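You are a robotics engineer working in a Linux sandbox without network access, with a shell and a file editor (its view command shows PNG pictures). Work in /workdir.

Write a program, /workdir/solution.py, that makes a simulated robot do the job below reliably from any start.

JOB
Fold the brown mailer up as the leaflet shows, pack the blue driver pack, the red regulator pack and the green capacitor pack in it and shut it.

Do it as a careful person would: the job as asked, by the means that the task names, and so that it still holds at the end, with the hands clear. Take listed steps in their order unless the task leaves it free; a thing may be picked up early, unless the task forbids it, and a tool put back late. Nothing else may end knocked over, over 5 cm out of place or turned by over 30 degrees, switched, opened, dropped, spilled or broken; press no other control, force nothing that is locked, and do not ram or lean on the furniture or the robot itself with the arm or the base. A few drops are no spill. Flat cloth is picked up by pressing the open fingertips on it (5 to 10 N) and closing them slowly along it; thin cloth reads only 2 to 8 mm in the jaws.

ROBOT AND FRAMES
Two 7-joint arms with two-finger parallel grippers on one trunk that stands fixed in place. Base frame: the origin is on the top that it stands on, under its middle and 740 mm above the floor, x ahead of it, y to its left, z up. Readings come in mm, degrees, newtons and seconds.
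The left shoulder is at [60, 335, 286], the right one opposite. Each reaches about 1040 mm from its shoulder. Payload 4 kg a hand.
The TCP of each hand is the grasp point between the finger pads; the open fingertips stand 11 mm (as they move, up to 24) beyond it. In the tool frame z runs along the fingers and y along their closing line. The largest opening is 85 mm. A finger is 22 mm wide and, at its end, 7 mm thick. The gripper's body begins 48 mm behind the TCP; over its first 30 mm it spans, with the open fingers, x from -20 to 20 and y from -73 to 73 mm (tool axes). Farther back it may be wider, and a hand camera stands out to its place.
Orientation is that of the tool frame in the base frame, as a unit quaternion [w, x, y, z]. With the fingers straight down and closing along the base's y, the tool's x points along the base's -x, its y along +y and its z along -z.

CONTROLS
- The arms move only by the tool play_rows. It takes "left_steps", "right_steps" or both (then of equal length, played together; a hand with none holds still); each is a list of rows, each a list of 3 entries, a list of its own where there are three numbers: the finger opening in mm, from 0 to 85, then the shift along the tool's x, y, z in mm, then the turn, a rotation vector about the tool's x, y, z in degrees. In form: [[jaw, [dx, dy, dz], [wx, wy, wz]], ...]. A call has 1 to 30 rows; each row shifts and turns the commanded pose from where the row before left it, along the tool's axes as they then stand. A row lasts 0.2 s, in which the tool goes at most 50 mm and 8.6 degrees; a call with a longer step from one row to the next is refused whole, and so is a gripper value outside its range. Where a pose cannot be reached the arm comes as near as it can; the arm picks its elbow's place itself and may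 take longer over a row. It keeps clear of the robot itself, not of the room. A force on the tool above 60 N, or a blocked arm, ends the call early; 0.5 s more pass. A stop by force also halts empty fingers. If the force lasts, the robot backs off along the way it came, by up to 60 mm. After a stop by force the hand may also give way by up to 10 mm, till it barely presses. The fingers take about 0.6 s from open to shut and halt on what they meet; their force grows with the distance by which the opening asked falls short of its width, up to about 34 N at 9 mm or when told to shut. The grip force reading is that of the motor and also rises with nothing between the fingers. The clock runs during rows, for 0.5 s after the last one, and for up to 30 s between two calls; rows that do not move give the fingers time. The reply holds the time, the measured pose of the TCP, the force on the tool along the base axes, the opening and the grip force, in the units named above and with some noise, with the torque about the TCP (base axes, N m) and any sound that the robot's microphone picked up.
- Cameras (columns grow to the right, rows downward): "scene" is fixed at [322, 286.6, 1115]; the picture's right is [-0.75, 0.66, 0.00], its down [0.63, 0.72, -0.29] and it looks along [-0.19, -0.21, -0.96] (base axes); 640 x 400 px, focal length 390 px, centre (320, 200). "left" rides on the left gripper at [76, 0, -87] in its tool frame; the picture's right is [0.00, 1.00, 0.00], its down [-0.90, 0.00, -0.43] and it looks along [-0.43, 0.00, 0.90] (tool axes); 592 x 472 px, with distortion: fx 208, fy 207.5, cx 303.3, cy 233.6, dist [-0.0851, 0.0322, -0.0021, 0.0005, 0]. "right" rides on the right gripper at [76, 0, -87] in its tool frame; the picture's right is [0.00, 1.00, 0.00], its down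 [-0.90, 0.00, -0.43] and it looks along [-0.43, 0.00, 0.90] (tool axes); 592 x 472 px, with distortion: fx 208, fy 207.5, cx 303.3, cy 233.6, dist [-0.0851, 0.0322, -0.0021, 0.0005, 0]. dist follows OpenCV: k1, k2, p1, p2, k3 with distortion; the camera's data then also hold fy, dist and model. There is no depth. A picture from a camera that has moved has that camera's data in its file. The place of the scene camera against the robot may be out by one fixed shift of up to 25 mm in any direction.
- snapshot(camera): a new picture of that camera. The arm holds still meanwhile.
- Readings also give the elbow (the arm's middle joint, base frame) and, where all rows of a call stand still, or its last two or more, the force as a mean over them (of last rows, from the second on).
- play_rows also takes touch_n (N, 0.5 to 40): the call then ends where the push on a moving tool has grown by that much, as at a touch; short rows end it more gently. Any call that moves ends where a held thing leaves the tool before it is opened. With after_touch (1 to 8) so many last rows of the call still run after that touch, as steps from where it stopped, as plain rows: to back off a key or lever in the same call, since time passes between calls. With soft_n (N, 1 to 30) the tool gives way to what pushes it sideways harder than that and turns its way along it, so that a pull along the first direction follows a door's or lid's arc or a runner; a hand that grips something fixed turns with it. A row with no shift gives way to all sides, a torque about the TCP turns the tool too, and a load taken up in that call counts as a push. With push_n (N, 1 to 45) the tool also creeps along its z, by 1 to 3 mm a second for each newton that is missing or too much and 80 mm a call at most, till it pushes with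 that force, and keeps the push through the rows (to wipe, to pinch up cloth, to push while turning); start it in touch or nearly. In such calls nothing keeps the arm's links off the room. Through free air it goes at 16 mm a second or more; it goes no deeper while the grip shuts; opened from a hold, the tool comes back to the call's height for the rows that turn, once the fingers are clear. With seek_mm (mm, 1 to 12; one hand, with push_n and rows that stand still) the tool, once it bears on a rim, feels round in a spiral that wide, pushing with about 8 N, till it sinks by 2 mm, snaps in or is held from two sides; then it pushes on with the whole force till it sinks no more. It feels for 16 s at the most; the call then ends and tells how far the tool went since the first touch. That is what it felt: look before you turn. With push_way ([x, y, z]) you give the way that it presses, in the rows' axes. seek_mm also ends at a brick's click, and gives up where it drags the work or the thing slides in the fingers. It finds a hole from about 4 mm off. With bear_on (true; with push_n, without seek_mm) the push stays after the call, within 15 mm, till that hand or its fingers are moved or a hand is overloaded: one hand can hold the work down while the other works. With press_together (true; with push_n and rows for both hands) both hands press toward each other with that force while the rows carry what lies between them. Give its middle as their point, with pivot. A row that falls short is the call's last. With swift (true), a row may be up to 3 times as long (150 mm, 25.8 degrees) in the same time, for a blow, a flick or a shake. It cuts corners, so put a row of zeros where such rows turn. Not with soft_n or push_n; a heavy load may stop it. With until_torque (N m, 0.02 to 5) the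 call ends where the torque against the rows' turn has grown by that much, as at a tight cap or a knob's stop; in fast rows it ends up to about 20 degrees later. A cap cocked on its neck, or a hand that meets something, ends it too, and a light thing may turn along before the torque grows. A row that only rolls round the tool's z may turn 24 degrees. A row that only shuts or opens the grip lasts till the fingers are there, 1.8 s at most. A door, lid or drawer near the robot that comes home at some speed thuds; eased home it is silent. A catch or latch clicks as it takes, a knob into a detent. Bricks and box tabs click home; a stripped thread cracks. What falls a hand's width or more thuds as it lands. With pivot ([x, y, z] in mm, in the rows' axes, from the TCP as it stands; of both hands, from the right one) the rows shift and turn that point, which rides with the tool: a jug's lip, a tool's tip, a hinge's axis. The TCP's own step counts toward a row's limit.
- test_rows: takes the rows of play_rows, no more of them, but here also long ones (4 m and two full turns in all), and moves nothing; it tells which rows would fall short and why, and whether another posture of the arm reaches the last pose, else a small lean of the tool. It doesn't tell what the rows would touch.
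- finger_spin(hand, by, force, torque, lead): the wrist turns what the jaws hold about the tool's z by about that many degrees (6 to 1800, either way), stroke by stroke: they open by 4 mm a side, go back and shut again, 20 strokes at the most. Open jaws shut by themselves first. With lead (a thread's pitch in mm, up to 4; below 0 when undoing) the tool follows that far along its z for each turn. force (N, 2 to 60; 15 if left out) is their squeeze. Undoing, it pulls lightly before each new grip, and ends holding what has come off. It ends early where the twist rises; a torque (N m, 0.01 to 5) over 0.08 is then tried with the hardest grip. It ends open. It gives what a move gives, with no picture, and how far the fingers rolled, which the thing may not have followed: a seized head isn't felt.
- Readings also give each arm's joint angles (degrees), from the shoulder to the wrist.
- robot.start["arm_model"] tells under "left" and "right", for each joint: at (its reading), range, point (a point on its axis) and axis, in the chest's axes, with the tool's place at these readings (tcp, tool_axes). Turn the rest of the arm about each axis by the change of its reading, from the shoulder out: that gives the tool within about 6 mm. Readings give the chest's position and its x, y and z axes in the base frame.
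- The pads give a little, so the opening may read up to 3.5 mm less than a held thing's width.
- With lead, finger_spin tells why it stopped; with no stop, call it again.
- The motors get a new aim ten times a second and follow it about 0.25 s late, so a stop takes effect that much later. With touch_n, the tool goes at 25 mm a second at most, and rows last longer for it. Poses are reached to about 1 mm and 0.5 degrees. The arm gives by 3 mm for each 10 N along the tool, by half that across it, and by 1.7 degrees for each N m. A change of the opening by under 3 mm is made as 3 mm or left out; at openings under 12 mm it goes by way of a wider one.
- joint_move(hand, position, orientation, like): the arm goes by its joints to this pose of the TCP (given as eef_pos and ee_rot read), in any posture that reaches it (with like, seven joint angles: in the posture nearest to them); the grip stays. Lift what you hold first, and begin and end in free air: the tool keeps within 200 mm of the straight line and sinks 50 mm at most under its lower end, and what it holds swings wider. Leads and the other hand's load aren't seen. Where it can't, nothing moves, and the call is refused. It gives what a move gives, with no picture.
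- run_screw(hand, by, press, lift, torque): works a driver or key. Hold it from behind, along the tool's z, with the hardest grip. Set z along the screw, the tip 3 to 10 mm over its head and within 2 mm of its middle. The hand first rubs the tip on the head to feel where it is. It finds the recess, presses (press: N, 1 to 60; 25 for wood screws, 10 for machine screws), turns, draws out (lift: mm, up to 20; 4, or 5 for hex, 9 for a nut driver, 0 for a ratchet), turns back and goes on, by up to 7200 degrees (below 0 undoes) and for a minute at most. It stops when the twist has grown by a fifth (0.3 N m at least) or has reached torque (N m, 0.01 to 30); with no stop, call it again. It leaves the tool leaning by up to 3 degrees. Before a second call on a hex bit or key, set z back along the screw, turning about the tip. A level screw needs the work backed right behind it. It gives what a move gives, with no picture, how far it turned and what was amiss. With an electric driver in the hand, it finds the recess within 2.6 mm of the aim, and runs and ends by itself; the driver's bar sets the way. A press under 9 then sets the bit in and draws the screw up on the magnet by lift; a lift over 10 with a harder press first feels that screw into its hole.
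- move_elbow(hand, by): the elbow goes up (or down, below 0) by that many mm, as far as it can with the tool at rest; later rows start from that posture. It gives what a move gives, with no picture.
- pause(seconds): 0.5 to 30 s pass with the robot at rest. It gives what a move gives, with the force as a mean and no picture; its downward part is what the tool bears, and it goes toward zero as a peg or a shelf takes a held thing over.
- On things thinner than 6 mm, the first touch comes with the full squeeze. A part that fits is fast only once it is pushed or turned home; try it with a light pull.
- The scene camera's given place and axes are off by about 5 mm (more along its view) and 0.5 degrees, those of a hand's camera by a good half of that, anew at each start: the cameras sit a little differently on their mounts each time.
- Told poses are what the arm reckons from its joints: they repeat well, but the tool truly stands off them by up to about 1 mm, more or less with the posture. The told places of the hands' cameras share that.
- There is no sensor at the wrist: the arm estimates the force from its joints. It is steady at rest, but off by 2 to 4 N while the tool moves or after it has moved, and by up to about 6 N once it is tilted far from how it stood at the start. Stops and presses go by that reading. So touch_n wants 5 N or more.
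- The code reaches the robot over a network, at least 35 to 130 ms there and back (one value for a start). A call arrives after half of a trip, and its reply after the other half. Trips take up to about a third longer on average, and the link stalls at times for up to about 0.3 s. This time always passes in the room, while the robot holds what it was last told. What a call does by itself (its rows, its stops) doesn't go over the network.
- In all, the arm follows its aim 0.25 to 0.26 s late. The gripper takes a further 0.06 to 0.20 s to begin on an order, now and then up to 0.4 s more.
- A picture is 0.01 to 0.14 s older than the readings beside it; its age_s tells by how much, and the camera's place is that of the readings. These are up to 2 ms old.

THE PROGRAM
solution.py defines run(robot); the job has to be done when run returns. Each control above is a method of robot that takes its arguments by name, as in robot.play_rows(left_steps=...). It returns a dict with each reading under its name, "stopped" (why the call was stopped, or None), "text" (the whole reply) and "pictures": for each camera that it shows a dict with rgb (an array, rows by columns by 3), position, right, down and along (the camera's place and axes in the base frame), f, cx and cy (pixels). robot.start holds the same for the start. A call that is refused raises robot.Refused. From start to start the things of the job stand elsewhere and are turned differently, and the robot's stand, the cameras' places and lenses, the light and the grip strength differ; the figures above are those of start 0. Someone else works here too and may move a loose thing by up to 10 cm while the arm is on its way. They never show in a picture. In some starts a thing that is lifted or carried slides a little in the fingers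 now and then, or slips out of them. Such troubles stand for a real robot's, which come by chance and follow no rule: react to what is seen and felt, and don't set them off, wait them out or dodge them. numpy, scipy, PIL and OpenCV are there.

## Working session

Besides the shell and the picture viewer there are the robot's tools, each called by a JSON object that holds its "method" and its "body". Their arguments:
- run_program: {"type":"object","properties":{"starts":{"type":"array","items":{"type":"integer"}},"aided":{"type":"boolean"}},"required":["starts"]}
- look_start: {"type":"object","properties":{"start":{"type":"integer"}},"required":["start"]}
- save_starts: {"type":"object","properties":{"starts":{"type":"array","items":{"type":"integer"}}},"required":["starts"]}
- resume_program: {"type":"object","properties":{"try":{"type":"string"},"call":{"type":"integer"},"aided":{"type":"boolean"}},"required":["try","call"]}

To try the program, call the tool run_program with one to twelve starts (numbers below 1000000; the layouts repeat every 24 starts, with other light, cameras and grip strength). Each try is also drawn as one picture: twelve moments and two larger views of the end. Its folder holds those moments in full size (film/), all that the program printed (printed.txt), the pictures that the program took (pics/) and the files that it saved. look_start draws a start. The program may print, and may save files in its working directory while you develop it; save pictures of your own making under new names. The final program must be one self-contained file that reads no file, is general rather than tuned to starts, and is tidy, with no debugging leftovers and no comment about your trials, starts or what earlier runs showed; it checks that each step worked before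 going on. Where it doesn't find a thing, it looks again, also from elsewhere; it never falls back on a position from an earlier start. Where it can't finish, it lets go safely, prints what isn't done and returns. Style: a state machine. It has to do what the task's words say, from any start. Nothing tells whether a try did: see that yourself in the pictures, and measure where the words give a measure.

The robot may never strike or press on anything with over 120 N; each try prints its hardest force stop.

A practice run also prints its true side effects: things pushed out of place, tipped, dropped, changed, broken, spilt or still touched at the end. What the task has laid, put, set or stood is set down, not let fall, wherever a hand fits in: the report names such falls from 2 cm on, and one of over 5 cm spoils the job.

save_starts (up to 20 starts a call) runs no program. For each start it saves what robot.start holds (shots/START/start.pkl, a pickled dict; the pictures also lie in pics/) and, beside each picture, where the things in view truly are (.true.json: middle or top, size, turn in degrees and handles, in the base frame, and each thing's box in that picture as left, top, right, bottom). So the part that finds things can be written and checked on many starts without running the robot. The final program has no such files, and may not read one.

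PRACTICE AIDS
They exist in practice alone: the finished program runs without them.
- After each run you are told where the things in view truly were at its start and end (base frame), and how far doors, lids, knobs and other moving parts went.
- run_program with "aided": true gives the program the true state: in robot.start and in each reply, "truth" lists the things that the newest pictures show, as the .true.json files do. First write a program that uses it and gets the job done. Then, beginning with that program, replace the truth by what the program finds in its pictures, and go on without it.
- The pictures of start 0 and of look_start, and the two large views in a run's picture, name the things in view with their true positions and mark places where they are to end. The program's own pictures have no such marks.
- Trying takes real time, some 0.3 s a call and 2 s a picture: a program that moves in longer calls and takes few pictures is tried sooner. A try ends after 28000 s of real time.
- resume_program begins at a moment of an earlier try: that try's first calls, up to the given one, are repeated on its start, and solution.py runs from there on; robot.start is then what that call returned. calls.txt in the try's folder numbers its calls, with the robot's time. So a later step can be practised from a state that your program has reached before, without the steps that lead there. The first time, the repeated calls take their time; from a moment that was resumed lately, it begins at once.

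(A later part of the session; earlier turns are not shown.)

```bash
cd /workdir; cat dev/d_bot.py dev/e_vision.py
```

```text
# ---------------------------------------------------------------- moving the hands

class Trouble(Exception):
    """A step went otherwise than planned."""


class Hands:
    """Both arms: keeps the readings and the pose that each hand was last sent to."""

    def __init__(self, robot):
        self.robot = robot
        self.reading = dict(robot.start)
        self.aim = {hand: self.pose(hand) for hand in HANDS}
        self.laden = False

    def pose(self, hand):
        w, x, y, z = self.reading[hand + "_ee_rot"]
        return Pose(self.reading[hand + "_eef_pos"], Rotation.from_quat([x, y, z, w]).as_matrix(),
                    np.clip(self.width(hand), 0, 85))

    def width(self, hand):
        return self.reading[hand + "_grip_width"]

    def joints(self, hand):
        return np.array(self.reading[hand + "_joint angles"], float)

    def force(self, hand):
        return np.array(self.reading[hand + "_wrist_force"], float)

    def note(self, reply):
        self.reading.update(reply)
        return reply

    def wait(self, seconds):
        self.note(self.robot.pause(seconds=seconds))

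    def look(self, camera):
        return self.note(self.robot.snapshot(camera=camera))["pictures"][camera]

    def resync(self, hand):
        self.aim[hand] = self.pose(hand).moved(jaw=self.aim[hand].jaw)

    def rows(self, hand, poses):
        rows, last = [], self.aim[hand]
        for pose in poses:
            spin = Rotation.from_matrix(last.axes.T @ pose.axes).as_rotvec()
            rows.append([pose.jaw, (last.axes.T @ (pose.at - last.at)).tolist(), np.degrees(spin).tolist()])
            last = pose
        return rows

    def play(self, paths, step=45.0, swing=8.0, **options):
        """Moves the hands along their paths together; returns why that was stopped, or None. Card
        that slips off the fingertips stops a call too: then the rest of the path is taken up again."""
        poses = {hand: spread(self.aim[hand], path, step, swing) for hand, path in paths.items()}
        count = max(len(p) for p in poses.values())
        poses = {hand: p + p[-1:] * (count - len(p)) for hand, p in poses.items()}
        while count:
            part = {hand: p[:30] for hand, p in poses.items()}
            steps = {hand + "_steps": self.rows(hand, p) for hand, p in part.items()}
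            stopped = self.note(self.robot.play_rows(**steps, **options))["stopped"]
            row = re.search(r"row (\d+)", stopped or "")
            done = min(int(row[1]) if row else 30, count)
            self.aim.update({hand: p[done - 1] for hand, p in part.items()})
            short = [hand for hand in part if np.linalg.norm(self.pose(hand).at - self.aim[hand].at) > 25]
            if stopped or short:
                aims = dict(self.aim)
                for hand in HANDS:
                    self.resync(hand)
                if self.laden or "left the tool" not in (stopped or ""):
                    return stopped or f"the {short[0]} arm fell short"
                for hand in HANDS:
                    if hand not in paths and np.linalg.norm(aims[hand].at - self.aim[hand].at) > 2:
                        self.go(hand, [aims[hand]])
                return self.play({hand: p[done:] or p[-1:] for hand, p in poses.items()}, step, swing, **options)
            poses, count = {hand: p[done:] for hand, p in poses.items()}, count - done
        return None

    def go(self, hand, path, step=45.0, swing=8.0):
        stopped = self.play({hand: path}, step, swing)
        if stopped:
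            raise Trouble(stopped)

    def joints_allow(self, hand, path):
        poses = [path[i] for i in np.unique(np.linspace(0, len(path) - 1, 30).astype(int))]
        return "at its end" not in self.robot.test_rows(**{hand + "_steps": self.rows(hand, poses)})["text"]

    def joint_move(self, hand, pose, like):
        x, y, z, w = Rotation.from_matrix(pose.axes).as_quat().tolist()
        try:
            reply = self.robot.joint_move(hand=hand, position=pose.at.tolist(), orientation=[w, x, y, z],
                                          like=[float(angle) for angle in like])
        except self.robot.Refused as refusal:
            raise Trouble(str(refusal)) from refusal
        self.note(reply)
        self.resync(hand)
        if reply["stopped"]:
            raise Trouble(reply["stopped"])


# ---------------------------------------------------------------- seeing

FINGER_LINE, LOAD_LINE = 0.09, -0.2
MOUNT_DOUBT = vec(2.5, 2.5, 2.5, 0.3, 0.3, 0.3)
POST_BALLS = np.array([(0, 0, z, 55 if z < 100 else 32) for z in range(20, 700, 30)]
                      + [(60, 330 * side, z, 52) for side in (1, -1) for z in range(20, 330, 40)], float)


def ramp(values, start, end):
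    return np.clip((values - start) / (end - start), 0, 1)


def tints(rgb):
    """Red and blue against green, on a scale that shade does not change."""
    logs = np.log(np.float32(rgb) + 6)
    return logs[..., ::2] - logs[..., 1:2]


# How much a pixel looks like each thing, by its red and blue tints against the table's.
LIKENESS = {
    "table": lambda r, b: ramp(np.hypot(r, b), 0.15, 0.07),
    "floor": lambda r, b: ramp(b - r, 0.05, 0.12) * ramp(b, 0.1, 0.18),
    "card": lambda r, b: ramp(r, 0.08, 0.32) * ramp(b, 0.12, 0.0),
    "paper": lambda r, b: ramp(np.hypot(r - 0.28, b - 0.12), 0.14, 0.07),
    "pack": lambda r, b: ramp(np.hypot(r, b), 0.05, 0.2) * ramp(np.hypot(r - 0.39, b + 0.09), 0.05, 0.2),
    "red": lambda r, b: ramp(r, 0.35, 0.65) * ramp(b, -0.1, 0.0),
    "green": lambda r, b: ramp(r + b, -0.08, -0.28) * ramp(r, 0.15, 0.0),
    "blue": lambda r, b: ramp(b - r, 0.1, 0.3) * ramp(b, 0.15, 0.3),
}


class Camera:
    """What the survey finds out about a hand's camera: how it sits off its given place, and the table's tints."""

    def __init__(self):
        self.mount, self.table = np.zeros(6), None

    def balance(self, views):
        red, blue = np.vstack([view.tints[view.clear] for view in views]).T
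        green = (red < -0.1) & (red + blue < -0.28)
        self.table = np.float32([np.median(red[green]), np.median(blue[green])])


class View:
    """One picture; what the fingers (from `line` down) and the balls (x, y, z, radius) hide is left out."""

    def __init__(self, picture, camera, balls, line):
        self.camera, self.images = camera, {"rgb": np.float32(picture["rgb"])}
        self.tints = cv2.GaussianBlur(tints(picture["rgb"]), (3, 3), 0.6)
        self.given = np.array(picture["position"], float), np.array([picture[k] for k in ("right", "down", "along")], float)
        self.focal, self.centre = vec(picture["f"], picture["fy"]), vec(picture["cx"], picture["cy"])
        self.dist = np.array(picture["dist"], float)
        rows, columns = self.tints.shape[:2]
        pixels = np.stack(np.meshgrid(np.arange(1.5, columns, 4), np.arange(1.5, rows, 4)), -1)
        rays = cv2.undistortPoints(((pixels - self.centre) / self.focal).reshape(-1, 1, 2), np.eye(3), self.dist)[:, 0]
        rays = np.column_stack([rays, np.ones(len(rays))])
        centres = (balls[:, :3] - self.given[0]) @ self.given[1].T
        ahead = np.maximum(rays / np.linalg.norm(rays, axis=1, keepdims=True) @ centres.T, 0)
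        clear = (dot(centres, centres) - ahead ** 2 > balls[:, 3] ** 2).all(1) & (rays[:, 1] < line)
        self.clear = clear.reshape(pixels.shape[:2]).repeat(4, 0).repeat(4, 1)[:rows, :columns]

    def frame(self):
        (origin, axes), mount = self.given, self.camera.mount
        return origin + mount[:3] @ axes, cv2.Rodrigues(np.radians(mount[3:]))[0] @ axes

    def project(self, points):
        origin, axes = self.frame()
        x, y, z = np.moveaxis((points - origin.astype(points.dtype)) @ axes.T.astype(points.dtype), -1, 0)
        x, y = (np.clip(t / np.maximum(z, 1), -2.5, 2.5) for t in (x, y))
        (k1, k2, p1, p2, k3), square = self.dist.tolist(), x * x + y * y
        scale = 1 + square * (k1 + square * (k2 + square * k3)) + 2 * (p1 * y + p2 * x)
        return np.stack([x * scale + p2 * square, y * scale + p1 * square], -1) * self.focal + self.centre

    def image(self, kind):
        """The picture, or its likeness to a kind of thing; that is not a number where the view is hidden."""
        if kind not in self.images:
            likeness = LIKENESS[kind](*np.moveaxis(self.tints - self.camera.table, -1, 0))
            self.images[kind] = np.float32(np.where(self.clear & (self.images["rgb"][..., 1] > 20), likeness, np.nan))
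        return self.images[kind]

    def sample(self, kind, pixels):
        flat = np.float32(pixels).reshape(-1, 2)
        padded = np.pad(flat, ((0, 1000 - len(flat) % 1000), (0, 0))).reshape(-1, 1000, 2)
        values = cv2.remap(self.image(kind), padded, None, cv2.INTER_LINEAR, borderValue=np.nan)
        return values.reshape(-1, *values.shape[2:])[:len(flat)].reshape(*pixels.shape[:-1], *values.shape[2:])


def seen_as(kind, views, points):
    """For each view, how much the points look like that kind of thing."""
    return np.array([view.sample(kind, view.project(np.float32(points))) for view in views])


def mean_seen(values, axis, unseen=0.0):
    known = np.isfinite(values)
    return (np.where(known, values, 0).sum(axis) + 0.2 * unseen) / (known.sum(axis) + 0.2)


class Body:
    """A thing folded from flat panels, with points along all their edges. `colour` tells it from other things
    and `kind` from its background; `core` are points that lie on it however it is turned."""

    def __init__(self, panels, kind, colour, core, step):
        self.panels, self.kind, self.colour, self.core, self.step = panels, kind, colour, np.array(core, float), step
        self.sheet, rows = np.full((700, 700), 255, np.uint8), []
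        for index, (_, _, _, outline) in enumerate(panels.values()):
            corners = np.array(outline, float)
            cv2.fillPoly(self.sheet, [np.int32(np.rint(corners[:, ::-1])) + 350], index)
            sense = np.sign(cv2.contourArea(np.float32(corners), oriented=True))
            for a, b in zip(corners, np.roll(corners, -1, 0)):
                count, out = round(np.linalg.norm(b - a) / step), sense * np.cross(unit([*(b - a), 0]), EZ)
                rows += [[index, *(a + (i + 0.5) / count * (b - a)), CARD / 2, *out] for i in range(count)]
        rows = np.array(rows)
        self.panel, self.points, self.out = rows[:, 0].astype(int), rows[:, 1:4], rows[:, 4:]


class Figure:
    """A body at a place and with its creases at given angles."""

    def __init__(self, body, place, angles):
        self.body, self.place, self.angles = body, place, angles
        axes, shifts = zip(*panel_frames(angles, body.panels).values())
        self.axes, self.shifts = place.axes @ np.array(axes), place.to_base(shifts)
        self.points = np.einsum("nij,nj->ni", self.axes[body.panel], body.points) + self.shifts[body.panel]
        self.out = np.einsum("nij,nj->ni", self.axes[body.panel], body.out)
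        self.normals = self.axes[body.panel, :, 2]

    def cast(self, origin, points):
        """The distance from `origin` to the first panel on the way to each point, and that panel's number."""
        rays = (points - origin) / np.linalg.norm(points - origin, axis=1, keepdims=True) @ self.axes
        start = (origin - self.shifts)[:, None] @ self.axes
        depth = (CARD / 2 - start[..., 2]) / np.where(np.abs(rays[..., 2]) > 1e-6, rays[..., 2], 1e-6)
        i, j = (np.clip(start[..., k] + depth * rays[..., k] + 350.5, 0, 699).astype(int) for k in (0, 1))
        depth[self.body.sheet[i, j] != np.arange(len(depth))[:, None]] = np.inf
        return depth.min(0), depth.argmin(0)

    def cover(self, view):
        """The pixels within the figure that look like it, less those that do not."""
        mask = np.zeros(view.clear.shape, np.uint8)
        for pixels in np.split(view.project(self.points), np.flatnonzero(np.diff(self.body.panel)) + 1):
            cv2.fillPoly(mask, [np.int32(8 * pixels)], 1, shift=3)
        return np.nansum(2 * view.image(self.body.kind)[mask > 0] - 1)

    def score(self, views, reach=1.5):
        """How well the pictures bear the figure out: what speaks for it less what speaks against."""
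        return sum(Edges(self, view, reach).score() + 0.03 * self.cover(view) for view in views)

    def support(self, views):
        """The share of its outline that the pictures show where it should be, and how much of it is in sight."""
        edges = [Edges(self, view, 2.0) for view in views]
        found = np.concatenate([e.strength[e.outline] for e in edges])
        return (found > 0.3).sum() / (len(found) + 1e-9), len(found)


class Edges:
    """The edges of a figure that one view should show, each matched with the likeliest edge in the
    picture within `reach` pixels. Edges between two of its own panels count less than its outline."""

    def __init__(self, figure, view, reach):
        origin, self.view = view.frame()[0], view
        far = np.linalg.norm(figure.points - origin, axis=1)
        sight = (figure.points - origin) / far[:, None]
        facing = dot(figure.normals, sight)
        across = figure.out * np.abs(facing)[:, None] - figure.normals * (dot(figure.out, sight) * np.sign(facing))[:, None]
        across /= np.linalg.norm(across, axis=1, keepdims=True) + 1e-9
        rim = across * (CARD / 2 * np.abs(dot(figure.normals, across)))[:, None]
        beyond, neighbour = figure.cast(origin, figure.points + rim + across * (2 * far / view.focal[0])[:, None])
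        rim = np.where(np.isinf(beyond)[:, None], rim, -CARD / 2 * np.sign(facing)[:, None] * figure.normals)
        kept = np.flatnonzero((figure.cast(origin, figure.points - 1.5 * figure.out)[1] == figure.body.panel) & (beyond > far - 10)
                              & ((beyond > far + 10) | (np.abs(dot(figure.axes[neighbour, :, 2], figure.normals)) < 0.8)))
        points = figure.points[kept] + rim[kept]
        pixels = view.project(points)
        along = view.project(points + np.cross(figure.normals, figure.out)[kept]) - pixels
        ways = along[:, ::-1] * (1, -1) / (np.linalg.norm(along, axis=1, keepdims=True) + 1e-9)
        ways *= np.sign(((view.project(points + across[kept]) - pixels) * ways).sum(1, keepdims=True))
        offsets = np.arange(-reach - 2, reach + 2.1, 0.5)
        lines = pixels[:, None] + offsets[:, None] * ways[:, None]
        like = view.sample(figure.body.kind, lines)
        seen = np.isfinite(like).all(1)
        like, rgb, outline = like[seen], view.sample("rgb", lines[seen]), np.isinf(beyond[kept[seen]])
        step = rgb[:, 4:-2] - rgb[:, 2:-4]
        contrast = np.sqrt(dot(step, step)) / (rgb[:, 3:-3].mean(2) + 40)
        if figure.body is MAILER:
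            redness = rgb[outline, :, 0] - rgb[outline, :, 1]
            contrast[outline] = (redness[:, 1:-5] - redness[:, 5:-1]) / 70
        likely = np.where(outline[:, None], ramp(like[:, :-6] - like[:, 6:], 0, 0.6), like[:, :-6])
        response = contrast * likely
        peak = 1 + (response[:, 1:-1] * (1 - 0.5 * (offsets[4:-4] / reach) ** 2)).argmax(1)
        low, mid, high = (contrast[np.arange(len(peak)), peak + k] for k in (-1, 0, 1))
        self.offset = offsets[peak + 3] + 0.5 * np.clip((high - low) / np.maximum(2 * (2 * mid - low - high), 1e-3), -1, 1)
        self.strength = ramp(mid, 0.03, 0.18) * likely[np.arange(len(peak)), peak]
        self.index, self.rim, self.ways, self.outline = kept[seen], rim[kept[seen]], ways[seen], outline
        self.pixels = pixels[seen] + self.offset[:, None] * self.ways
        self.reach, self.worth = reach, np.where(outline, 1.0, 0.4)

    def score(self):
        return self.worth @ (self.strength * (1 - 0.3 * (self.offset / self.reach) ** 2) - 0.4)

    def misses(self, figure):
        return ((self.view.project(figure.points[self.index] + self.rim) - self.pixels) * self.ways).sum(1)


def fitted(figure, views, doubts, cameras=(), reaches=(6, 4, 3, 2, 2), place_doubt=10.0):
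    """Moves a figure onto the edges in the pictures. `doubts` says by how many degrees each of the creases that
    may change could be off; the mounts of `cameras` are fitted along with it."""
    def figure_of(values):
        for camera, mount in zip(cameras, values[3 + len(doubts):].reshape(-1, 6)):
            camera.mount = mount
        return Figure(figure.body, Place(*values[:3]), {**figure.angles, **dict(zip(doubts, values[3:]))})

    def misses(values):
        moved = figure_of(values)
        return np.concatenate([e.misses(moved) for e in edges])

    values = start = np.concatenate([[figure.place.x, figure.place.y, figure.place.yaw],
                                     [figure.angles[name] for name in doubts], *[camera.mount for camera in cameras]])
    doubt = np.concatenate([place_doubt * vec(1, 1, 0.6), list(doubts.values()), *[MOUNT_DOUBT for _ in cameras]])
    for reach in reaches:
        moved = figure_of(values)
        edges = [Edges(moved, view, reach) for view in views]
        miss, trust = misses(values), np.concatenate([e.strength * e.worth ** 2 for e in edges])
        slopes = np.column_stack([(misses(values + step) - miss) / 0.05 for step in 0.05 * np.eye(len(values))])
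        change = np.zeros(len(values))
        for _ in range(4):
            weighted = slopes.T * trust / (1 + ((miss + slopes @ change) / (0.35 * reach)) ** 2)
            change = -np.linalg.solve(weighted @ slopes + np.diag(doubt ** -2), weighted @ miss + (values - start) / doubt ** 2)
        values = values + change
    return figure_of(values)


def located(figure, views, centres, turns):
    """The figure at the best of these centres and turns, fitted to the pictures."""
    body, local = figure.body, Figure(figure.body, Place(0, 0, 0), figure.angles)
    inside, outside = local.points - 2 * body.step * local.out, local.points + 3 * body.step * local.out
    outside = outside[cKDTree(np.vstack([local.points, inside])[:, :2]).query(outside[:, :2])[0] > 2.8 * body.step]
    inside, outside = (points[::len(points) // 70 + 1] for points in (inside, outside))
    centres = centres[np.argsort(-mean_seen(seen_as(body.colour, views, centres[:, None] + body.core), (0, 2)))[:250]]
    sites = Sites([(x, y, yaw) for x, y, _ in centres for yaw in turns])
    worth = (mean_seen(mean_seen(seen_as(body.colour, views, sites.points(inside)), 0, 0.3), 1)
             - 0.6 * mean_seen(mean_seen(seen_as(body.kind, views, sites.points(outside)), 0, 0.3), 1))
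    figures = []
    for _ in range(5):
        row = sites.rows[worth.argmax()]
        figures.append(fitted(Figure(body, Place(*row), figure.angles), views, {}, reaches=(8, 6, 4, 3, 2)))
        worth[(np.abs(sites.rows[:, :2] - row[:2]).max(1) < 25) & (np.abs(wrap(sites.rows[:, 2] - row[2])) < 25)] = -1
    return max(figures, key=lambda found: found.score(views, 2.0))


def loose_creases(angles):
    """The creases that have been bent and are not held square by a rolled side wall."""
    rolled = [side for side in (1, -1) if angles["inner", side] == 90]
    held = [*product(("front ear", "back ear", *SIDE_PANELS), rolled), *["front"] * (len(rolled) == 2)]
    return [name for name, angle in angles.items() if angle != 0 and name not in held]


def unfolded(figure, views, outcomes):
    """The mailer after a step. Each outcome is a guess at the creases that the step bends, the first being the
    hoped one; they are tried over their whole range, though leaving the hope takes some evidence."""
    def bent(trial, angles):
        return Figure(MAILER, trial.place, {**trial.angles, **angles})

    def worth(trial, reach):
        doubt = sum(min(abs(trial.angles[name] - angle) / 5, 5) for name, angle in outcomes[0].items())
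        return trial.score(views, reach) - doubt + 5 * min(trial.points[:, 2].min() + 3, 0)

    figures = []
    for outcome in outcomes:
        trial = fitted(bent(figure, outcome), views, {}, reaches=(6, 4), place_doubt=1.0)
        loose = loose_creases({**trial.angles, **{name: angle or 1 for name, angle in outcome.items()}})
        for name in 2 * [name for name in outcome if name in loose and name[0] not in SIDE_PANELS]:
            trial = max((bent(trial, {name: angle}) for angle in range(-40, 126, 5)), key=lambda t: worth(t, 3.0))
        doubts = {name: 8.0 if name in outcome else 3.0 for name in loose}
        figures.append(fitted(trial, views, doubts, reaches=(4, 3, 2, 2)))
    return max(figures, key=lambda trial: worth(trial, 1.5))


MAILER = Body(PANELS, "card", "card", [(r * cos(a), r * sin(a), CARD) for a in range(0, 360, 30) for r in (50, 115)], 7)
CARTONS = {name: Body(carton_panels(size), "pack", name, [(12 * cos(a), 12 * sin(a), size[2]) for a in range(0, 360, 90)], 4)
           for name, size in PACKS.items()}


def pack_figure(name, place):
    return Figure(CARTONS[name], place, dict.fromkeys(CARTONS[name].panels, 90.0))
```

```bash
cd /workdir; cat dev/f_ops.py
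```

```text
# ---------------------------------------------------------------- hand paths, in the mailer's frame

CLEAR_HEIGHT = 330.0
SQUARE = 88.5
FRONT_CREASE, BACK_CREASE = vec(0, -HALF_WIDTH, CARD / 2), vec(0, HALF_WIDTH, CARD / 2)


class Way:
    """One way to do a step: the stages of the working hand's path, the other hand's holds, the points
    that need the table under them, and the take of a pack that the mailer has to leave room for."""

    def __init__(self, stages, holds=(), feet=(), take=None):
        self.stages, self.holds, self.feet, self.take = stages, holds, feet, take
        self.work = [pose for stage in stages for pose in stage]


def way_up(pose):
    """Straight up till the hand is over the mailer, then on to the clear height, turning upright."""
    righted = Rotation.align_vectors([-EZ], [pose.axes[:, 2]])[0].as_matrix() @ pose.axes
    return [pose.raised(200), Pose(pose.raised(CLEAR_HEIGHT).at, righted, pose.jaw)]


def from_above(path):
    return [*way_up(path[0])[::-1], *path, *way_up(path[-1])]


def corner_at(point, axes, corner=(0, 0), jaw=0.0, rows=1):
    """The pose that puts a point of the fingertips (x and y in the tool's frame) at `point`."""
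    return Pose(np.asarray(point, float) - axes @ vec(*corner, tip_reach(jaw)), axes, jaw, rows)


class Crease:
    """A crease lying on the table, with the fingertip poses for raising the panel beyond it."""

    def __init__(self, point, out):
        self.point, self.out = vec(*point, 0), vec(*out, 0)

    def tip(self, far, high, tilt, rows=1):
        """Shut fingers leaning outward, their leading edge so far out from the crease and so high."""
        axes = lean(self.out, tilt) @ upright(self.out)
        return corner_at(self.point + far * self.out + high * EZ, axes, (-FINGER_HALF_WIDTH, 0), rows=rows)

    def behind(self, radius, angle, tilt, rows=1):
        """The leading edge on the outer face of the panel when that stands at `angle`."""
        return self.tip(radius * cos(angle) + CARD / 2 * sin(angle),
                        CARD / 2 + radius * sin(angle) - CARD / 2 * cos(angle), tilt, rows)


def press(point, axes, depth):
    """Comes down on the card with shut fingers and bears on it."""
    return [tip_at(point + lift * EZ, axes, toward=(-EZ,), rows=rows) for lift, rows in ((80, 1), (7, 1), (-depth, 3))]


def pinch(shut, jaw):
    return [shut.back(75, jaw), shut.moved(jaw=jaw), shut.moved(rows=4)]


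def front_pinches(height, jaw):
    """The ways to take the standing front wall by its faces, each under (x, camera side, lean)."""
    choices = [(s * x, s * camera, s * tilt) for s in (1, -1)
               for x, camera, tilt in ((45, -1, 20), (45, 1, 20), (25, 1, 0), (25, -1, 30))]
    return {(x, camera, tilt): pinch(corner_at((x, -HALF_WIDTH, height), lean(EX, tilt) @ upright(camera * EX))
                                     .swung(EX, FRONT_CREASE, 90 - SQUARE), jaw)
            for x, camera, tilt in choices}


DEEP_PINCHES, SHALLOW_PINCHES = front_pinches(14, 45), front_pinches(52, 32)


def cages():
    """Pairs of paths that each slide a fingertip into a nook of the flat blank, so that the two carry it."""
    nooks = {"wing": ((172, 138), (124, 132)), "flap": ((125, 275), (95, 246.5)), "ear": ((188, -94), (162, -68.5))}

    def slide(name, side, camera):
        start, end = (vec(side * x, y, 0) for x, y in nooks[name])
        return [corner_at(point + z * EZ, upright(camera * EX), rows=rows)
                for point, z, rows in ((start, 70, 1), (start, 7, 1), (start, -0.5, 2), (end, -0.5, 6))]

    slides = {key: slide(*key) for key in product(nooks, (1, -1), (1, -1))}
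    return [(slides[a], slides[b]) for a in slides for b in slides if a[1] != b[1] and "wing" in (a[0], b[0])]


CAGES = cages()


def pushing(angles, name, x, y, axes, top=None, rows=1):
    """Shut fingers against the outer face of a panel, the middle of their tips level with the panel's
    point (x, y). `top` is the y of a free edge that the fingers cross."""
    frame, shift = panel_frames(angles)[name]
    corners = tip_corners(axes, 0.0) @ frame
    middle = corners.mean(0)
    corners = corners - middle
    if top is not None:
        shaft = -axes[:, 2] @ frame
        corners = np.vstack([corners, corners + np.outer((top - y - corners[:, 1]) / shaft[1], shaft)])
    return Pose(frame @ (vec(x, y, -corners[:, 2].max()) - middle) + shift, axes, 0.0, rows)


def front_wall_ways(angles, floor):
    """Lifts the wall's edge by friction, gets under it, and folds it so far over that it springs back upright."""
    ways = []
    for s in (1, -1):
        crease = Crease((-25 * s, -HALF_WIDTH), (0, -1))
        lift = [crease.tip(74, 25, 0), crease.tip(74, 8, 0), crease.tip(74, floor, 0, 2), crease.tip(74, floor, 0),
                crease.tip(58, floor, 0, 3), crease.tip(58, floor, 0, 4),
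                *[crease.behind(58, a, 0) for a in (5, 12, 20, 28, 36, 45)], crease.behind(58, 45, 0, 12),
                crease.behind(80, 45, 0)]
        fold = [crease.tip(85, 20, 25), crease.tip(80, 9, 25), crease.tip(62, 9, 25)]
        fold += [crease.behind(52, a, tilt) for a, tilt in ((20, 25), (30, 30), (45, 35), (60, 35), (75, 35), (90, 35),
                                                            (105, 35), (120, 32), (135, 28), (147, 24), (159, 22))]
        leave = [fold[-1].kept(7.5), *[crease.behind(52, a, 30) for a in (135, 120, 105, 90, 70)], crease.tip(45, 70, 30)]
        stages = [(lift if angles["front"] < 15 else []) + fold + leave]
        for toward, tilt, camera in ((45, 15, 0), (45, 15, 90), (45, 15, 180), (0, 25, 0), (0, 25, 90), (0, 13, 90)):
            axes = lean(vec(s * cos(toward), sin(toward), 0), tilt) @ upright((s * cos(camera), sin(camera)))
            ways.append(Way(stages, [press(vec(20 * s, 42, CARD), axes, 14)], feet=[(20 * s, 42), (0, -30)]))
    return ways


def tipped(pose, side, degrees):
    """The pose of a hand that holds the mailer once that is tipped up at one side."""
    return pose.swung(EY, vec(-side * HALF_LENGTH, 0, 0), -degrees * side)


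def back_wall_ways():
    """Tips the blank sideways to get under the flap, raises lid and wall together, then comes in
    low behind the wall and folds that over."""
    ways = []
    hold = press(vec(0, -10, CARD), lean(-EY, 17) @ upright(-EY), 11)
    for side in (1, -1):
        crease = Crease((42 * side, HALF_WIDTH), (0, 1))
        under = [crease.tip(265, 50, 38), crease.tip(265, 15, 38), crease.tip(228, 15, 38)]
        fold = [crease.behind(*step) for step in ((224, 5, 38), (220, 15, 38), (218, 30, 40), (216, 45, 45), (216, 60, 45),
                                                  (216, 75, 45), (216, 90, 45), (216, 102, 45), (216, 102, 45, 12),
                                                  (216, 80, 50), (216, 60, 55), (200, 35, 55))]
        low = [crease.behind(*step) for step in ((55, 55, 55), (55, 70, 55), (52, 85, 50), (52, 100, 45), (52, 115, 40),
                                                 (52, 128, 35), (52, 138, 30))]
        fold += [crease.tip(90, 48, 55), *low, low[-1].kept(7.5), *low[-2::-1], crease.tip(90, 40, 55), crease.tip(190, 60, 55)]
        for (x, _, _), grip in DEEP_PINCHES.items():
            if x * side > 0:
                ways.append(Way([under, fold], [grip, [tipped(grip[-1], side, 12)], hold], feet=[(0, -50), (0, 30)]))
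    return ways


def ear_path(angles, wall, side):
    """Swings an ear round its crease from behind, far enough for it to spring back square."""
    if wall == "back":
        steps = ((0, 36, 40, 5), (30, 32, 40, 8), (60, 28, 38, 10), (90, 22, 35, 12), (120, 20, 30, 14),
                 (140, 20, 27, 15), (157, 20, 25, 15))
    else:
        steps = [(a, 38, 15, ahead) for a, ahead in ((-35, 5), (0, 5), (30, 3), (60, 0), (90, 0), (120, 0), (140, 0), (155, 0))]
    way, out, name = (1 if wall == "back" else -1), side * EX, (wall + " ear", side)
    sweep = [pushing({**angles, name: angle}, name, side * (EAR_CREASE + 38), way * (HALF_WIDTH + high),
                     lean(out, tilt) @ lean(-EY, ahead) @ upright(out), top=way * (HALF_WIDTH + 62))
             for angle, high, tilt, ahead in steps]
    first, last = sweep[0].moved((0, 14 * way, 0)), sweep[-4].moved(15 * out)
    return [first.back(70), first, *sweep, sweep[-1].kept(4.5), *sweep[-2:-5:-1], last, last.back(70)]


def ear_ways(angles, side, walls):
    angles = {**angles, "front": SQUARE}
    stages = [ear_path(angles, wall, side) for wall in walls]
    return [Way([[path[0].moved((0, 0, 50)), *path] for path in stages], [grip])
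            for (x, _, tilt), grip in DEEP_PINCHES.items() if x * side < 0 and tilt != 0]


def roll_pose(side, x, z, tilt, jaw, back=True, rows=1):
    """The tip of the finger nearer the middle at (x, z), by its back or by its pad."""
    axes = lean(side * EX, tilt) @ upright(-EY)
    inner = -np.sign(side * axes[0, 1])
    return corner_at((side * x, -8, z), axes, (0, inner * (jaw / 2 + FINGER_THICKNESS * back)), jaw, rows)


def roll_stages(side):
    """Gets under the inner wall, carries it up and over, pinches it against the outer wall, and
    presses the tabs home."""
    under = [roll_pose(side, x, z, 40, 0) for x, z in ((265, 60), (262, 10), (222, 10))]
    up = [roll_pose(side, 98 + r * cos(a), 1.5 + r * sin(a), tilt, jaw) for a, r, tilt, jaw in
          ((12, 122, 40, 0), (25, 120, 40, 0), (40, 119, 40, 0), (55, 118, 38, 30), (70, 117, 34, 60),
           (85, 116, 30, 60), (100, 114, 28, 60))]
    over = [roll_pose(side, 93 - 50 * sin(a), 68 + 50 * cos(a), tilt, jaw, rows=2) for a, tilt, jaw in
            ((40, 28, 60), (60, 28, 60), (80, 25, 58), (100, 20, 52))]
    down = [roll_pose(side, x, z, tilt, jaw, False, 3) for x, z, tilt, jaw in
            ((52, 45, 14, 50), (51, 31, 8, 51), (60, 18, 3, 41), (72, 11, 0, 28), (82, 10, 0, 18))]
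    shut = corner_at((side * 94.5, -8, 10), upright(-EY), rows=5)
    seat = [shut, shut.moved(jaw=6, rows=6), shut.moved((0, 0, -7), 6, 4), shut.moved((0, 0, -2), 26, 4),
            shut.moved((0, 0, 74), 26)]
    home = [shut.moved((0, 14, z - 10), rows=rows) for z, rows in ((84, 4), (74, 1), (62, 4), (62, 4), (84, 2))]
    return [under, up + over + down, seat, home]


def side_ways(angles, side):
    """The first side is rolled with the back wall held square by its far ear, the second by the front wall."""
    stages = roll_stages(side)
    if angles["inner", -side] > 45:
        return [Way(stages, [grip, [tipped(grip[-1], side, 8)]])
                for (x, _, tilt), grip in DEEP_PINCHES.items() if x * side < 0 and tilt != 0]
    ways = []
    for ahead in (20, 30):
        shut = corner_at((-side * EAR_CREASE, 28, 30), lean(-EY, ahead) @ upright(-EY))
        rise = [shut.swung(EX, BACK_CREASE, a - 90, 2) for a in np.linspace(angles["back"], SQUARE + 2, 5)]
        ways.append(Way(stages, [pinch(rise[0], 40) + rise[1:], [tipped(rise[-1], side, 8)]]))
    return ways


class Grasp:
    """A way to hold a pack across its width or by its ends, in the pack's frame. The hand leans along the
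    pads; where it comes in askew, the shutting fingers turn the pack straight."""

    def __init__(self, name, camera, tilt, skew=0, by_ends=False):
        self.name, self.tilt, self.skew, self.width = name, tilt, skew, PACKS[name][0 if by_ends else 1]
        axes = turn(EZ, 90 * by_ends) @ lean(EX, tilt) @ upright(camera * EX)
        self.shut = tip_at(vec(0, 0, 8), axes, self.width, toward=(-EZ,)).moved(jaw=0, rows=4)
        wide = min(85, self.width + 30 + abs(skew))
        self.take = Place(0, 0, skew).poses([self.shut.moved((0, 0, 70), wide), self.shut.moved(jaw=wide), self.shut])

    def put(self, place, height):
        """Down from above and away again, with the pack's underside coming to rest at `height`."""
        down = place.poses([self.shut.moved((0, 0, height))])[0]
        return [down.moved((0, 0, 100 - height)), down, down.moved(jaw=self.width + 10, rows=4),
                down.moved((0, 0, 100 - height), self.width + 10)]


def grasps(name, tilts):
    return [Grasp(name, camera, tilt) for tilt in tilts for camera in (1, -1)]


def awkward_grasps(name):
    turns = [(skew, False) for skew in (20, -20, 38, -38)] + [(0, True)] * int(PACKS[name][0] < 80)
    return [Grasp(name, camera, tilt, *how) for tilt in ALL_TILTS for camera in (1, -1) for how in turns]


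PACKING_TILTS = (0, 20, -20, 33, -33)
ALL_TILTS = (*PACKING_TILTS, 10, -10, 45, -45, 55, -55)
BERTHS = {"red": (-33, 7, 90, CARD), "green": (28, 7, 90, CARD), "blue": (0, -8, 0, CARD + 22)}


def packing_ways(take):
    """Red and green lie across the box and blue along it on top of them; the hand keeps off the lid."""
    x, y, yaw, height = BERTHS[take.grasp.name]
    ways = []
    for berth in (Place(x, y, yaw), Place(x, y, yaw + 180)):
        path = take.grasp.put(berth, height)
        camera, _, fingers = path[0].axes.T
        if fingers[1] > -0.01 and (camera[1] < 0.1 or fingers[1] > 0.3):
            ways.append(Way([path], take=take))
    return ways


def with_panel(angles, name, path):
    """Poses given on the flat blank, carried along with one of its panels."""
    axes, shift = panel_frames(angles)[name]
    return [Pose(axes @ pose.at + shift, axes @ pose.axes, pose.jaw, pose.rows) for pose in path]


def edgewise(side, slope, camera):
    """Tool axes for straddling the flat blank from one side of its far end."""
    z, x = vec(-side * cos(slope), -sin(slope), 0), camera * vec(-side * sin(slope), cos(slope), 0)
    return np.column_stack([x, np.cross(z, x), z])


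def far_pinches(side):
    return [grip for (x, _, tilt), grip in SHALLOW_PINCHES.items() if x * side < 0 and tilt != 0]


def flap_ways(angles):
    """Takes the tuck flap by a corner and turns it round its crease."""
    ways = []
    for side, slope, camera in product((1, -1), (20, 45), (1, -1)):
        shut = corner_at((58 * side, 275, CARD / 2), edgewise(side, slope, camera))
        take = with_panel(angles, "flap", pinch(shut, 45))
        over, back = ([with_panel({**angles, "flap": a}, "flap", [shut])[0] for a in np.linspace(start, end, count)[1:]]
                      for start, end, count in ((angles["flap"], 116, 13), (116, 70, 6)))
        opened = back[-1].moved(jaw=35, rows=4)
        stages = [take, [*over, over[-1].kept(5), *back, opened, opened.back(75)]]
        ways += [Way(stages, [grip]) for grip in far_pinches(side)]
    return ways


def wing_ways(angles, side, fold):
    """One finger swings the wing round its crease, and squeezes it toward the other, which is behind the lid."""
    ways = []
    for slope, camera in product((30, 45), (1, -1)):
        axes = edgewise(side, slope, camera)

        def at(angle, jaw=None, rows=1, radius=44):
            out, normal = vec(side * cos(angle), 0, sin(angle)), vec(-side * sin(angle), 0, cos(angle))
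            point = vec(side * WING_CREASE, 180, CARD / 2) + radius * out - CARD / 2 * normal
            jaw = point[2] if jaw is None else jaw
            edge = np.sign(axes[2, 1]) * (jaw / 2 + FINGER_THICKNESS * (angle < 90))
            return corner_at(point, axes, (camera * FINGER_HALF_WIDTH, edge), jaw, rows)

        sweep = [at(a, 66, 2, radius) for a, radius in ((-20, 52), (0, 50), (20, 53), (40, 55), (60, 55), (80, 52), (100, 48))]
        sweep += [at(115, 52, 2, 46), at(130, 40, 2)]
        squeeze = [at(fold - 8, rows=2), at(fold, rows=2), at(fold, rows=33)]
        leave = [at(130, 40, 2), at(115, 50, 2), at(100, 60, 2), at(75, 60, 2)]
        path = with_panel(angles, "lid", [sweep[0].back(60), *sweep, *squeeze, *leave, leave[-1].back(60)])
        ways += [Way([path], [grip]) for grip in far_pinches(side)]
    return ways


def lid_pose(angles, camera, lid, tilt, jaw, short=44, rows=1):
    """One fingertip on the lid, so far short of the flap's crease, and the other ahead of it."""
    axes = lean(EY, tilt) @ upright(camera * EX)
    point = on_panel({**angles, "lid": lid}, "lid", 0, 241 - short, 0)
    return corner_at(point, axes, (0, np.sign(axes[1, 1]) * jaw / 2), jaw, rows)


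def wedge_pose(angles, camera, lid, flap):
    """One fingertip on the lid and one on the flap, which sets both their angles."""
    angles = {**angles, "lid": lid, "flap": flap}
    chord = on_panel(angles, "flap", 0, 241 + 36, 0) - on_panel(angles, "lid", 0, 241 - 44, 0)
    return lid_pose(angles, camera, lid, np.degrees(np.arctan2(chord[2], -chord[1])), np.linalg.norm(chord), rows=3)


def lid_ways(angles):
    """Brings the lid down with the flap held in behind the front wall, while the other hand bears on a side wall."""
    ways = []
    for side in (1, -1):
        camera = -side
        push = [lid_pose(angles, camera, *step) for step in
                ((min(angles["lid"], 0) - 8, 27, 85, 22), (0, 27, 85, 25), (15, 27, 85, 32), (30, 27, 85, 42))]
        tuck = [wedge_pose(angles, camera, lid, flap) for lid, flap in
                ((33, 68), (39, 84), (45, 98), (50, 106), (55, 111), (61, 111), (67, 111))]
        shut = [lid_pose(angles, camera, lid, tilt, tuck[-1].jaw, rows=3) for lid, tilt in ((72, -17), (78, -9), (84, -3), (90, 0))]
        stages = [[push[0].back(60), *push], tuck, [*shut, shut[-1].moved((0, 0, -7), rows=3)]]
        for tilt in (18, 23, 28):
            axes = lean(side * EX, tilt) @ upright(side * EX)
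            hold = [corner_at((side * 99.5, -8, 70 + lift), axes, (-2, 0), 66, rows) for lift, rows in ((60, 1), (7, 1), (-12, 3))]
            ways.append(Way(stages, [hold], feet=[(side * 80, -8)]))
    return ways
```

```bash
cd /workdir; cat dev/g_plan.py
```

```text
# ---------------------------------------------------------------- choosing where and how to do a step

REGRIP_COST, PACK_COST = 300.0, 600.0
LEAST_SLACK, EASY_SLACK = 6.0, 18.0
SITE_STEP, SITE_TURN = 20.0, 7.5
UPPER_BALLS = 11


class Room:
    """What is known of the table: where it bears, what stands on it, and how far ahead the hands may go."""

    CELL, CORNER, SHAPE = 5.0, vec(-300, -1100), (220, 440)
    CLUTTER_HEIGHT = 300.0

    def __init__(self, top, clutter, far):
        self.support = self.CELL * (ndimage.distance_transform_edt(top) - ndimage.distance_transform_edt(~top))
        self.clear = self.CELL * ndimage.distance_transform_edt(~clutter)
        self.far = float(far)

    @classmethod
    def cells(cls):
        return np.dstack([cls.CORNER + cls.CELL * np.stack(np.indices(cls.SHAPE), -1), np.zeros(cls.SHAPE)])

    @classmethod
    def index(cls, points):
        i, j = (np.clip((points[..., k] - float(cls.CORNER[k])) / cls.CELL + 0.5, 0, cls.SHAPE[k] - 1).astype(np.int32)
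                for k in (0, 1))
        return i * cls.SHAPE[1] + j

    def inside(self, points):
        """How far inside the table's edge these points are."""
        return self.support.take(self.index(points))

    def clutter_gap(self, points, radii=0.0):
        aside = np.maximum(self.clear.take(self.index(points)), points[..., 2] - self.CLUTTER_HEIGHT)
        return np.minimum(aside, self.far - points[..., 0]) - radii


def post_gap(points, radii=0.0, own=None):
    """Distance to the robot's mast and to the columns of its arms; the points' own arm counts up to its shoulder."""
    x, y, z = np.moveaxis(points, -1, 0)
    apart = np.hypot(x, y) - 25 - np.float32(25) * (z - radii < 120)
    for hand in HANDS:
        column = np.hypot(x - 60, y - 330 * SIDE[hand]) - 52
        apart = np.minimum(apart, np.maximum(column, z - 345) if hand == own else column)
    return apart - radii


def pack_gap(name, place, points, radii=0.0):
    outside = np.maximum(np.abs(place.from_base(points) - PACKS[name][2] / 2 * EZ) - PACKS[name] / 2, 0)
    return np.sqrt(dot(outside, outside)) - radii


class Sites:
    """Many places of the mailer at once, as rows of x, y and turn."""

    def __init__(self, rows):
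        self.rows = np.atleast_2d(np.asarray(rows, float))
        self.origins = np.float32(self.rows * (1, 1, 0))
        c, s = cos(self.rows[:, 2]), sin(self.rows[:, 2])
        self.axes = np.float32([[c, -s, 0 * c], [s, c, 0 * c], [0 * c, 0 * c, 0 * c + 1]]).transpose(2, 0, 1)

    def points(self, points):
        return np.float32(points) @ self.axes.transpose(0, 2, 1) + self.origins[:, None]


class Reach:
    """One hand's path at each of some sites: its slack, the joint angles, and the room that the arm takes."""

    def __init__(self, arm, room, path, sites):
        at, axes = sampled(path)
        at, axes = sites.points(at), sites.axes[:, None] @ np.float32(axes)
        self.slack, self.joints, elbow, wrist = arm.follow(at, axes)
        rows = np.flatnonzero(self.slack >= LEAST_SLACK)
        balls = arm.balls(at[rows], axes[rows], elbow[rows], wrist[rows])
        free = np.minimum(room.clutter_gap(balls, ARM_BALLS).min((1, 2)),
                          post_gap(balls[:, :, 4:], ARM_BALLS[4:], arm.hand).min((1, 2)))
        self.slack[rows] = np.minimum(self.slack[rows], free / 2)
        self.balls = np.zeros((len(at), *balls.shape[1:]), np.float32)
        self.balls[rows] = balls
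        self.lowest = int(at[0, :, 2].argmin())

    def gap_to(self, other, rows):
        """Between either arm and all of the other, which is at its lowest; the ways themselves keep
        the two grippers apart."""
        mine, theirs = self.balls[rows], other.balls[rows, other.lowest][:, None]
        upper, lower = slice(UPPER_BALLS), slice(UPPER_BALLS, None)
        return np.minimum(gap(mine[..., upper, :], ARM_BALLS[upper], theirs, ARM_BALLS),
                          gap(mine[..., lower, :], ARM_BALLS[lower], theirs[..., upper, :], ARM_BALLS[upper])).min(1)


class Take:
    """A grasp of a loose pack by one hand, with a map of the distance to the room that the hand needs for it."""

    def __init__(self, grasp, hand, reach):
        self.grasp, self.hand = grasp, hand
        self.cost = 3 * (abs(grasp.tilt) + abs(grasp.skew)) + 25 * max(EASY_SLACK - reach.slack[0], 0)
        self.balls = reach.balls[0]

    def room_left(self, points):
        """Least distance from the hand to each set of the mailer's points."""
        near = (self.balls[:, :, 2] - ARM_BALLS < points[..., 2].max()) & (np.arange(len(self.balls)) % 2 == 0)[:, None]
        near[self.balls[:, -1, 2].argmin()] = True
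        balls, radii = self.balls[near], np.broadcast_to(ARM_BALLS, near.shape)[near]
        apart, _ = cKDTree(np.column_stack([balls, np.sqrt(55 ** 2 - radii ** 2)])).query(
            np.concatenate([points, 0 * points[..., :1]], -1), distance_upper_bound=80)
        return apart.min(-1) - 55


class Plan:
    """The way, the hand that does the work, the drags (grip, places) before it, and the packs in the way."""

    def __init__(self, way, worker, drags, blocking):
        self.way, self.worker, self.drags, self.blocking = way, worker, drags, blocking


class Planner:
    def __init__(self, arms, room, place, angles, packs):
        self.arms, self.room, self.place, self.angles = arms, room, place, angles
        self.here = Sites([place.x, place.y, place.yaw])
        cells = Room.cells()
        self.posts = post_gap(cells)
        self.packs = {name: pack_gap(name, at, cells) for name, at in packs.items()}
        self.points = footprint([angles])
        margins, apart = self.margins(self.here, self.points)
        self.allowed = np.minimum(margins - 3, 0)
        self.nearest = {name: min(18, apart[name][0] - 3) for name in apart}

    def margins(self, sites, points):
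        """How well the mailer lies on the table and clears what stands there, and its distance to each pack."""
        corners = sites.points([(x, y, 0) for x in (-HALF_LENGTH, HALF_LENGTH) for y in (-HALF_WIDTH, HALF_WIDTH)])
        placed = sites.points(points)
        cells = Room.index(placed)
        return (np.column_stack([self.room.inside(corners).min(1) + 20,
                                 np.minimum(self.room.clear.take(cells), self.room.far - placed[..., 0]).min(1) - 15,
                                 self.posts.take(cells[:, points[:, 2] > 6]).min(1, initial=99) - 10]),
                {name: apart.take(cells[:, points[:, 2] < 35]).min(1) for name, apart in self.packs.items()})

    def choices(self, sites, ways, points):
        """For each way and working hand: the cost of doing it at each site, and the packs that it would touch."""
        margins, apart = self.margins(sites, points)
        stands = np.flatnonzero((margins >= self.allowed).all(1))
        if len(stands) == 0:
            return
        count, sites, reaches = len(margins), Sites(sites.rows[stands]), {}

        def reach(hand, path):
            key = (hand, id(path[0]), len(path))
            if key not in reaches:
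                reaches[key] = Reach(self.arms[hand], self.room, from_above(path), sites)
            return reaches[key]

        for way, worker in [(way, worker) for way in ways for worker in ([way.take.hand] if way.take else HANDS)]:
            work = reach(worker, way.work)
            borne = self.room.inside(sites.points([(x, y, 0) for x, y in [(0, 0), *way.feet]])).min(1) > 20
            slack = np.where(borne, work.slack, -1)
            rows = np.flatnonzero(slack >= LEAST_SLACK)
            if way.take and len(rows):
                rows = rows[way.take.room_left(sites.points(points[points[:, 2] > 8])[rows]) > 6]
            for hold in way.holds:
                if len(rows):
                    held = reach(OTHER[worker], hold)
                    rows = rows[held.slack[rows] >= LEAST_SLACK]
                    slack[rows] = np.minimum.reduce([slack[rows], held.slack[rows], work.gap_to(held, rows) / 2])
                    rows = rows[slack[rows] >= LEAST_SLACK]
            if len(rows):
                balls, radii = work.balls[rows, :, 8:], ARM_BALLS[8:]
                cells, over = Room.index(balls), np.maximum(balls[..., 2] - 22, 0)
                hits = {name: apart[name] < self.nearest[name] for name in self.packs}
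                for name, field in self.packs.items():
                    hits[name][stands[rows]] |= (np.hypot(field.take(cells), over) - radii).min((1, 2)) < 8
                cost = np.full(count, np.inf)
                cost[stands[rows]] = (way.take.cost if way.take else 0) + 25 * np.maximum(EASY_SLACK - slack[rows], 0)
                yield way, worker, cost + PACK_COST * sum(hits.values()), hits

    def grid(self):
        """The sites that the mailer could be slid to, with their numbers on a lattice through its place."""
        x, y = (start + SITE_STEP * np.arange(np.floor((min(low, start) - start) / SITE_STEP),
                                              np.ceil((max(high, start) - start) / SITE_STEP) + 1)
                for start, low, high in ((self.place.x, 130, 450), (self.place.y, -300, 300)))
        rows = np.stack(np.meshgrid(x, y, self.place.yaw + np.arange(0, 360, SITE_TURN), indexing="ij"), -1)
        near = self.room.inside(rows) > min(40, self.room.inside(self.place.origin) - 1)
        margins, apart = self.margins(Sites(rows[near]), self.points)
        near[near] = stands = (margins >= self.allowed).all(1)
        numbers = np.full(near.shape, -1)
        numbers[near] = np.arange(near.sum())
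        return Sites(rows[near]), numbers, {name: apart[name][stands] < self.nearest[name] for name in apart}

    def routes(self, sites, numbers, touched, grips):
        """Least cost of getting to each site with each grip (the last layer: with none), and the way back."""
        count, start = len(sites.rows), int(np.abs(sites.rows - self.here.rows).sum(1).argmin())
        pairs = np.vstack([np.column_stack([a.ravel(), b.ravel()]) for a, b in
                           ((numbers[:-1], numbers[1:]), (numbers[:, :-1], numbers[:, 1:]), (numbers, np.roll(numbers, 1, 2)))])
        pairs = pairs[(pairs >= 0).all(1)]
        pairs = np.vstack([pairs, pairs[:, ::-1]])
        hits = sum(touched.values()) + np.zeros(count)
        weights = SITE_STEP + PACK_COST * np.maximum(hits[pairs[:, 1]] - hits[pairs[:, 0]], 0)
        free, edges, usable = len(grips) * count, [], []
        for layer, grip in enumerate(grips):
            reaches = [Reach(self.arms[hand], self.room, [way_up(path[0])[-1], path[-1]], sites)
                       for hand, path in grip.items()]
            slack = np.min([reach.slack for reach in reaches], 0)
            if len(reaches) == 2:
                rows = np.flatnonzero(slack >= LEAST_SLACK)
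                slack[rows] = np.minimum(slack[rows], reaches[0].gap_to(reaches[1], rows) / 2)
            joints = np.hstack([reach.joints[:, -1, 3:] for reach in reaches])
            able = slack >= LEAST_SLACK
            kept = able[pairs].all(1) & (np.abs(joints[pairs[:, 0]] - joints[pairs[:, 1]]).max(1) < 40)
            strain = np.maximum(EASY_SLACK - slack[pairs[kept, 1]], 0)
            nodes = np.flatnonzero(able)
            edges += [np.column_stack([pairs[kept] + layer * count, weights[kept] + strain]),
                      np.column_stack([nodes + free, nodes + layer * count, np.full(len(nodes), REGRIP_COST)]),
                      np.column_stack([nodes + layer * count, nodes + free, np.ones(len(nodes))])]
            usable.append(able)
        edges = np.vstack(edges)
        graph = sparse.csr_matrix((edges[:, 2], edges[:, :2].T.astype(int)), shape=(free + count,) * 2)
        cost, before = dijkstra(graph, indices=start + free, return_predecessors=True)
        return cost.reshape(-1, count), before, usable

    def plan(self, ways, shapes, grips):
        """The cheapest way to do a step, here or wherever the mailer can be slid to."""
        points = footprint([{**self.angles, **shape} for shape in shapes])

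        def layer_of(way, worker):
            grip = {OTHER[worker]: way.holds[0]} if way.holds else None
            return next((i for i, g in enumerate(grips) if same_grip(g, grip)), len(grips))

        best = (np.inf, None)
        for way, worker, cost, hits in self.choices(self.here, ways, points):
            if cost[0] < best[0]:
                best = (cost[0], Plan(way, worker, [], [n for n in hits if hits[n][0]]))
        if best[0] < 200 or not grips:
            return best[1]
        sites, numbers, touched = self.grid()
        reached, before, usable = self.routes(sites, numbers, touched, grips)
        order = np.argsort(reached[-1])
        order = order[np.isfinite(reached[-1][order])]
        best = (np.inf,)
        for batch in np.array_split(order, len(order) // 800 + 1):
            if len(batch) == 0 or reached[-1][batch[0]] > best[0]:
                break
            for way, worker, cost, hits in self.choices(Sites(sites.rows[batch]), ways, points):
                layer = layer_of(way, worker)
                total = cost + reached[layer][batch] + REGRIP_COST * bool(way.holds and layer == len(grips))
                i = int(total.argmin())
                if total[i] < best[0]:
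                    best = (total[i], way, worker, layer * len(sites.rows) + batch[i], [n for n in hits if hits[n][i]])
        if best[0] == np.inf:
            return None
        _, way, worker, node, blocking = best
        trail = []
        while node >= 0:
            trail.insert(0, divmod(node, len(sites.rows)))
            node = before[node]
        blocking = [name for name, hit in touched.items() if any(hit[site] for _, site in trail)] + blocking
        clear = ~np.any([np.zeros(len(sites.rows), bool), *touched.values()], 0)
        drags = []
        for layer, run in groupby(trail, key=lambda step: step[0]):
            rows = sites.rows[[site for _, site in run]]
            if len(rows) > 1:
                drags.append((grips[layer], straightened(rows, sites.rows[usable[layer] & clear])))
        return Plan(way, worker, drags, blocking)


def footprint(shapes):
    """The points that the mailer takes up in all these shapes, thinned out."""
    points = np.vstack([mailer_points(shape) for shape in shapes])
    cells = np.column_stack([np.rint(points[:, :2] / 8), np.digitize(points[:, 2], (6, 35))])
    return points[np.unique(cells, axis=0, return_index=True)[1]]


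def same_grip(a, b):
    return bool(a and b) and a.keys() == b.keys() and all(a[hand] is b[hand] for hand in a)


def lattice(rows, start):
    steps = np.rint((rows - start) / vec(SITE_STEP, SITE_STEP, SITE_TURN)).astype(int)
    return {(i, j, k % round(360 / SITE_TURN)) for i, j, k in steps}


def straightened(rows, allowed):
    """A lattice route cut short wherever a straight slide stays on allowed sites, as closely spaced places."""
    rows = np.column_stack([rows[:, :2], np.unwrap(rows[:, 2], period=360)])
    allowed, places, i = lattice(allowed, rows[0]), [], 0
    while i < len(rows) - 1:
        j = next(j for j in range(len(rows) - 1, i, -1)
                 if j == i + 1 or lattice(np.linspace(rows[i], rows[j], 3 * (j - i)), rows[0]) <= allowed)
        length = np.linalg.norm(rows[j, :2] - rows[i, :2]) / 16 + abs(rows[j, 2] - rows[i, 2]) / 6
        places += [Place(*row) for row in np.linspace(rows[i], rows[j], int(length) + 2)[1:]]
        i = j
    return places
```

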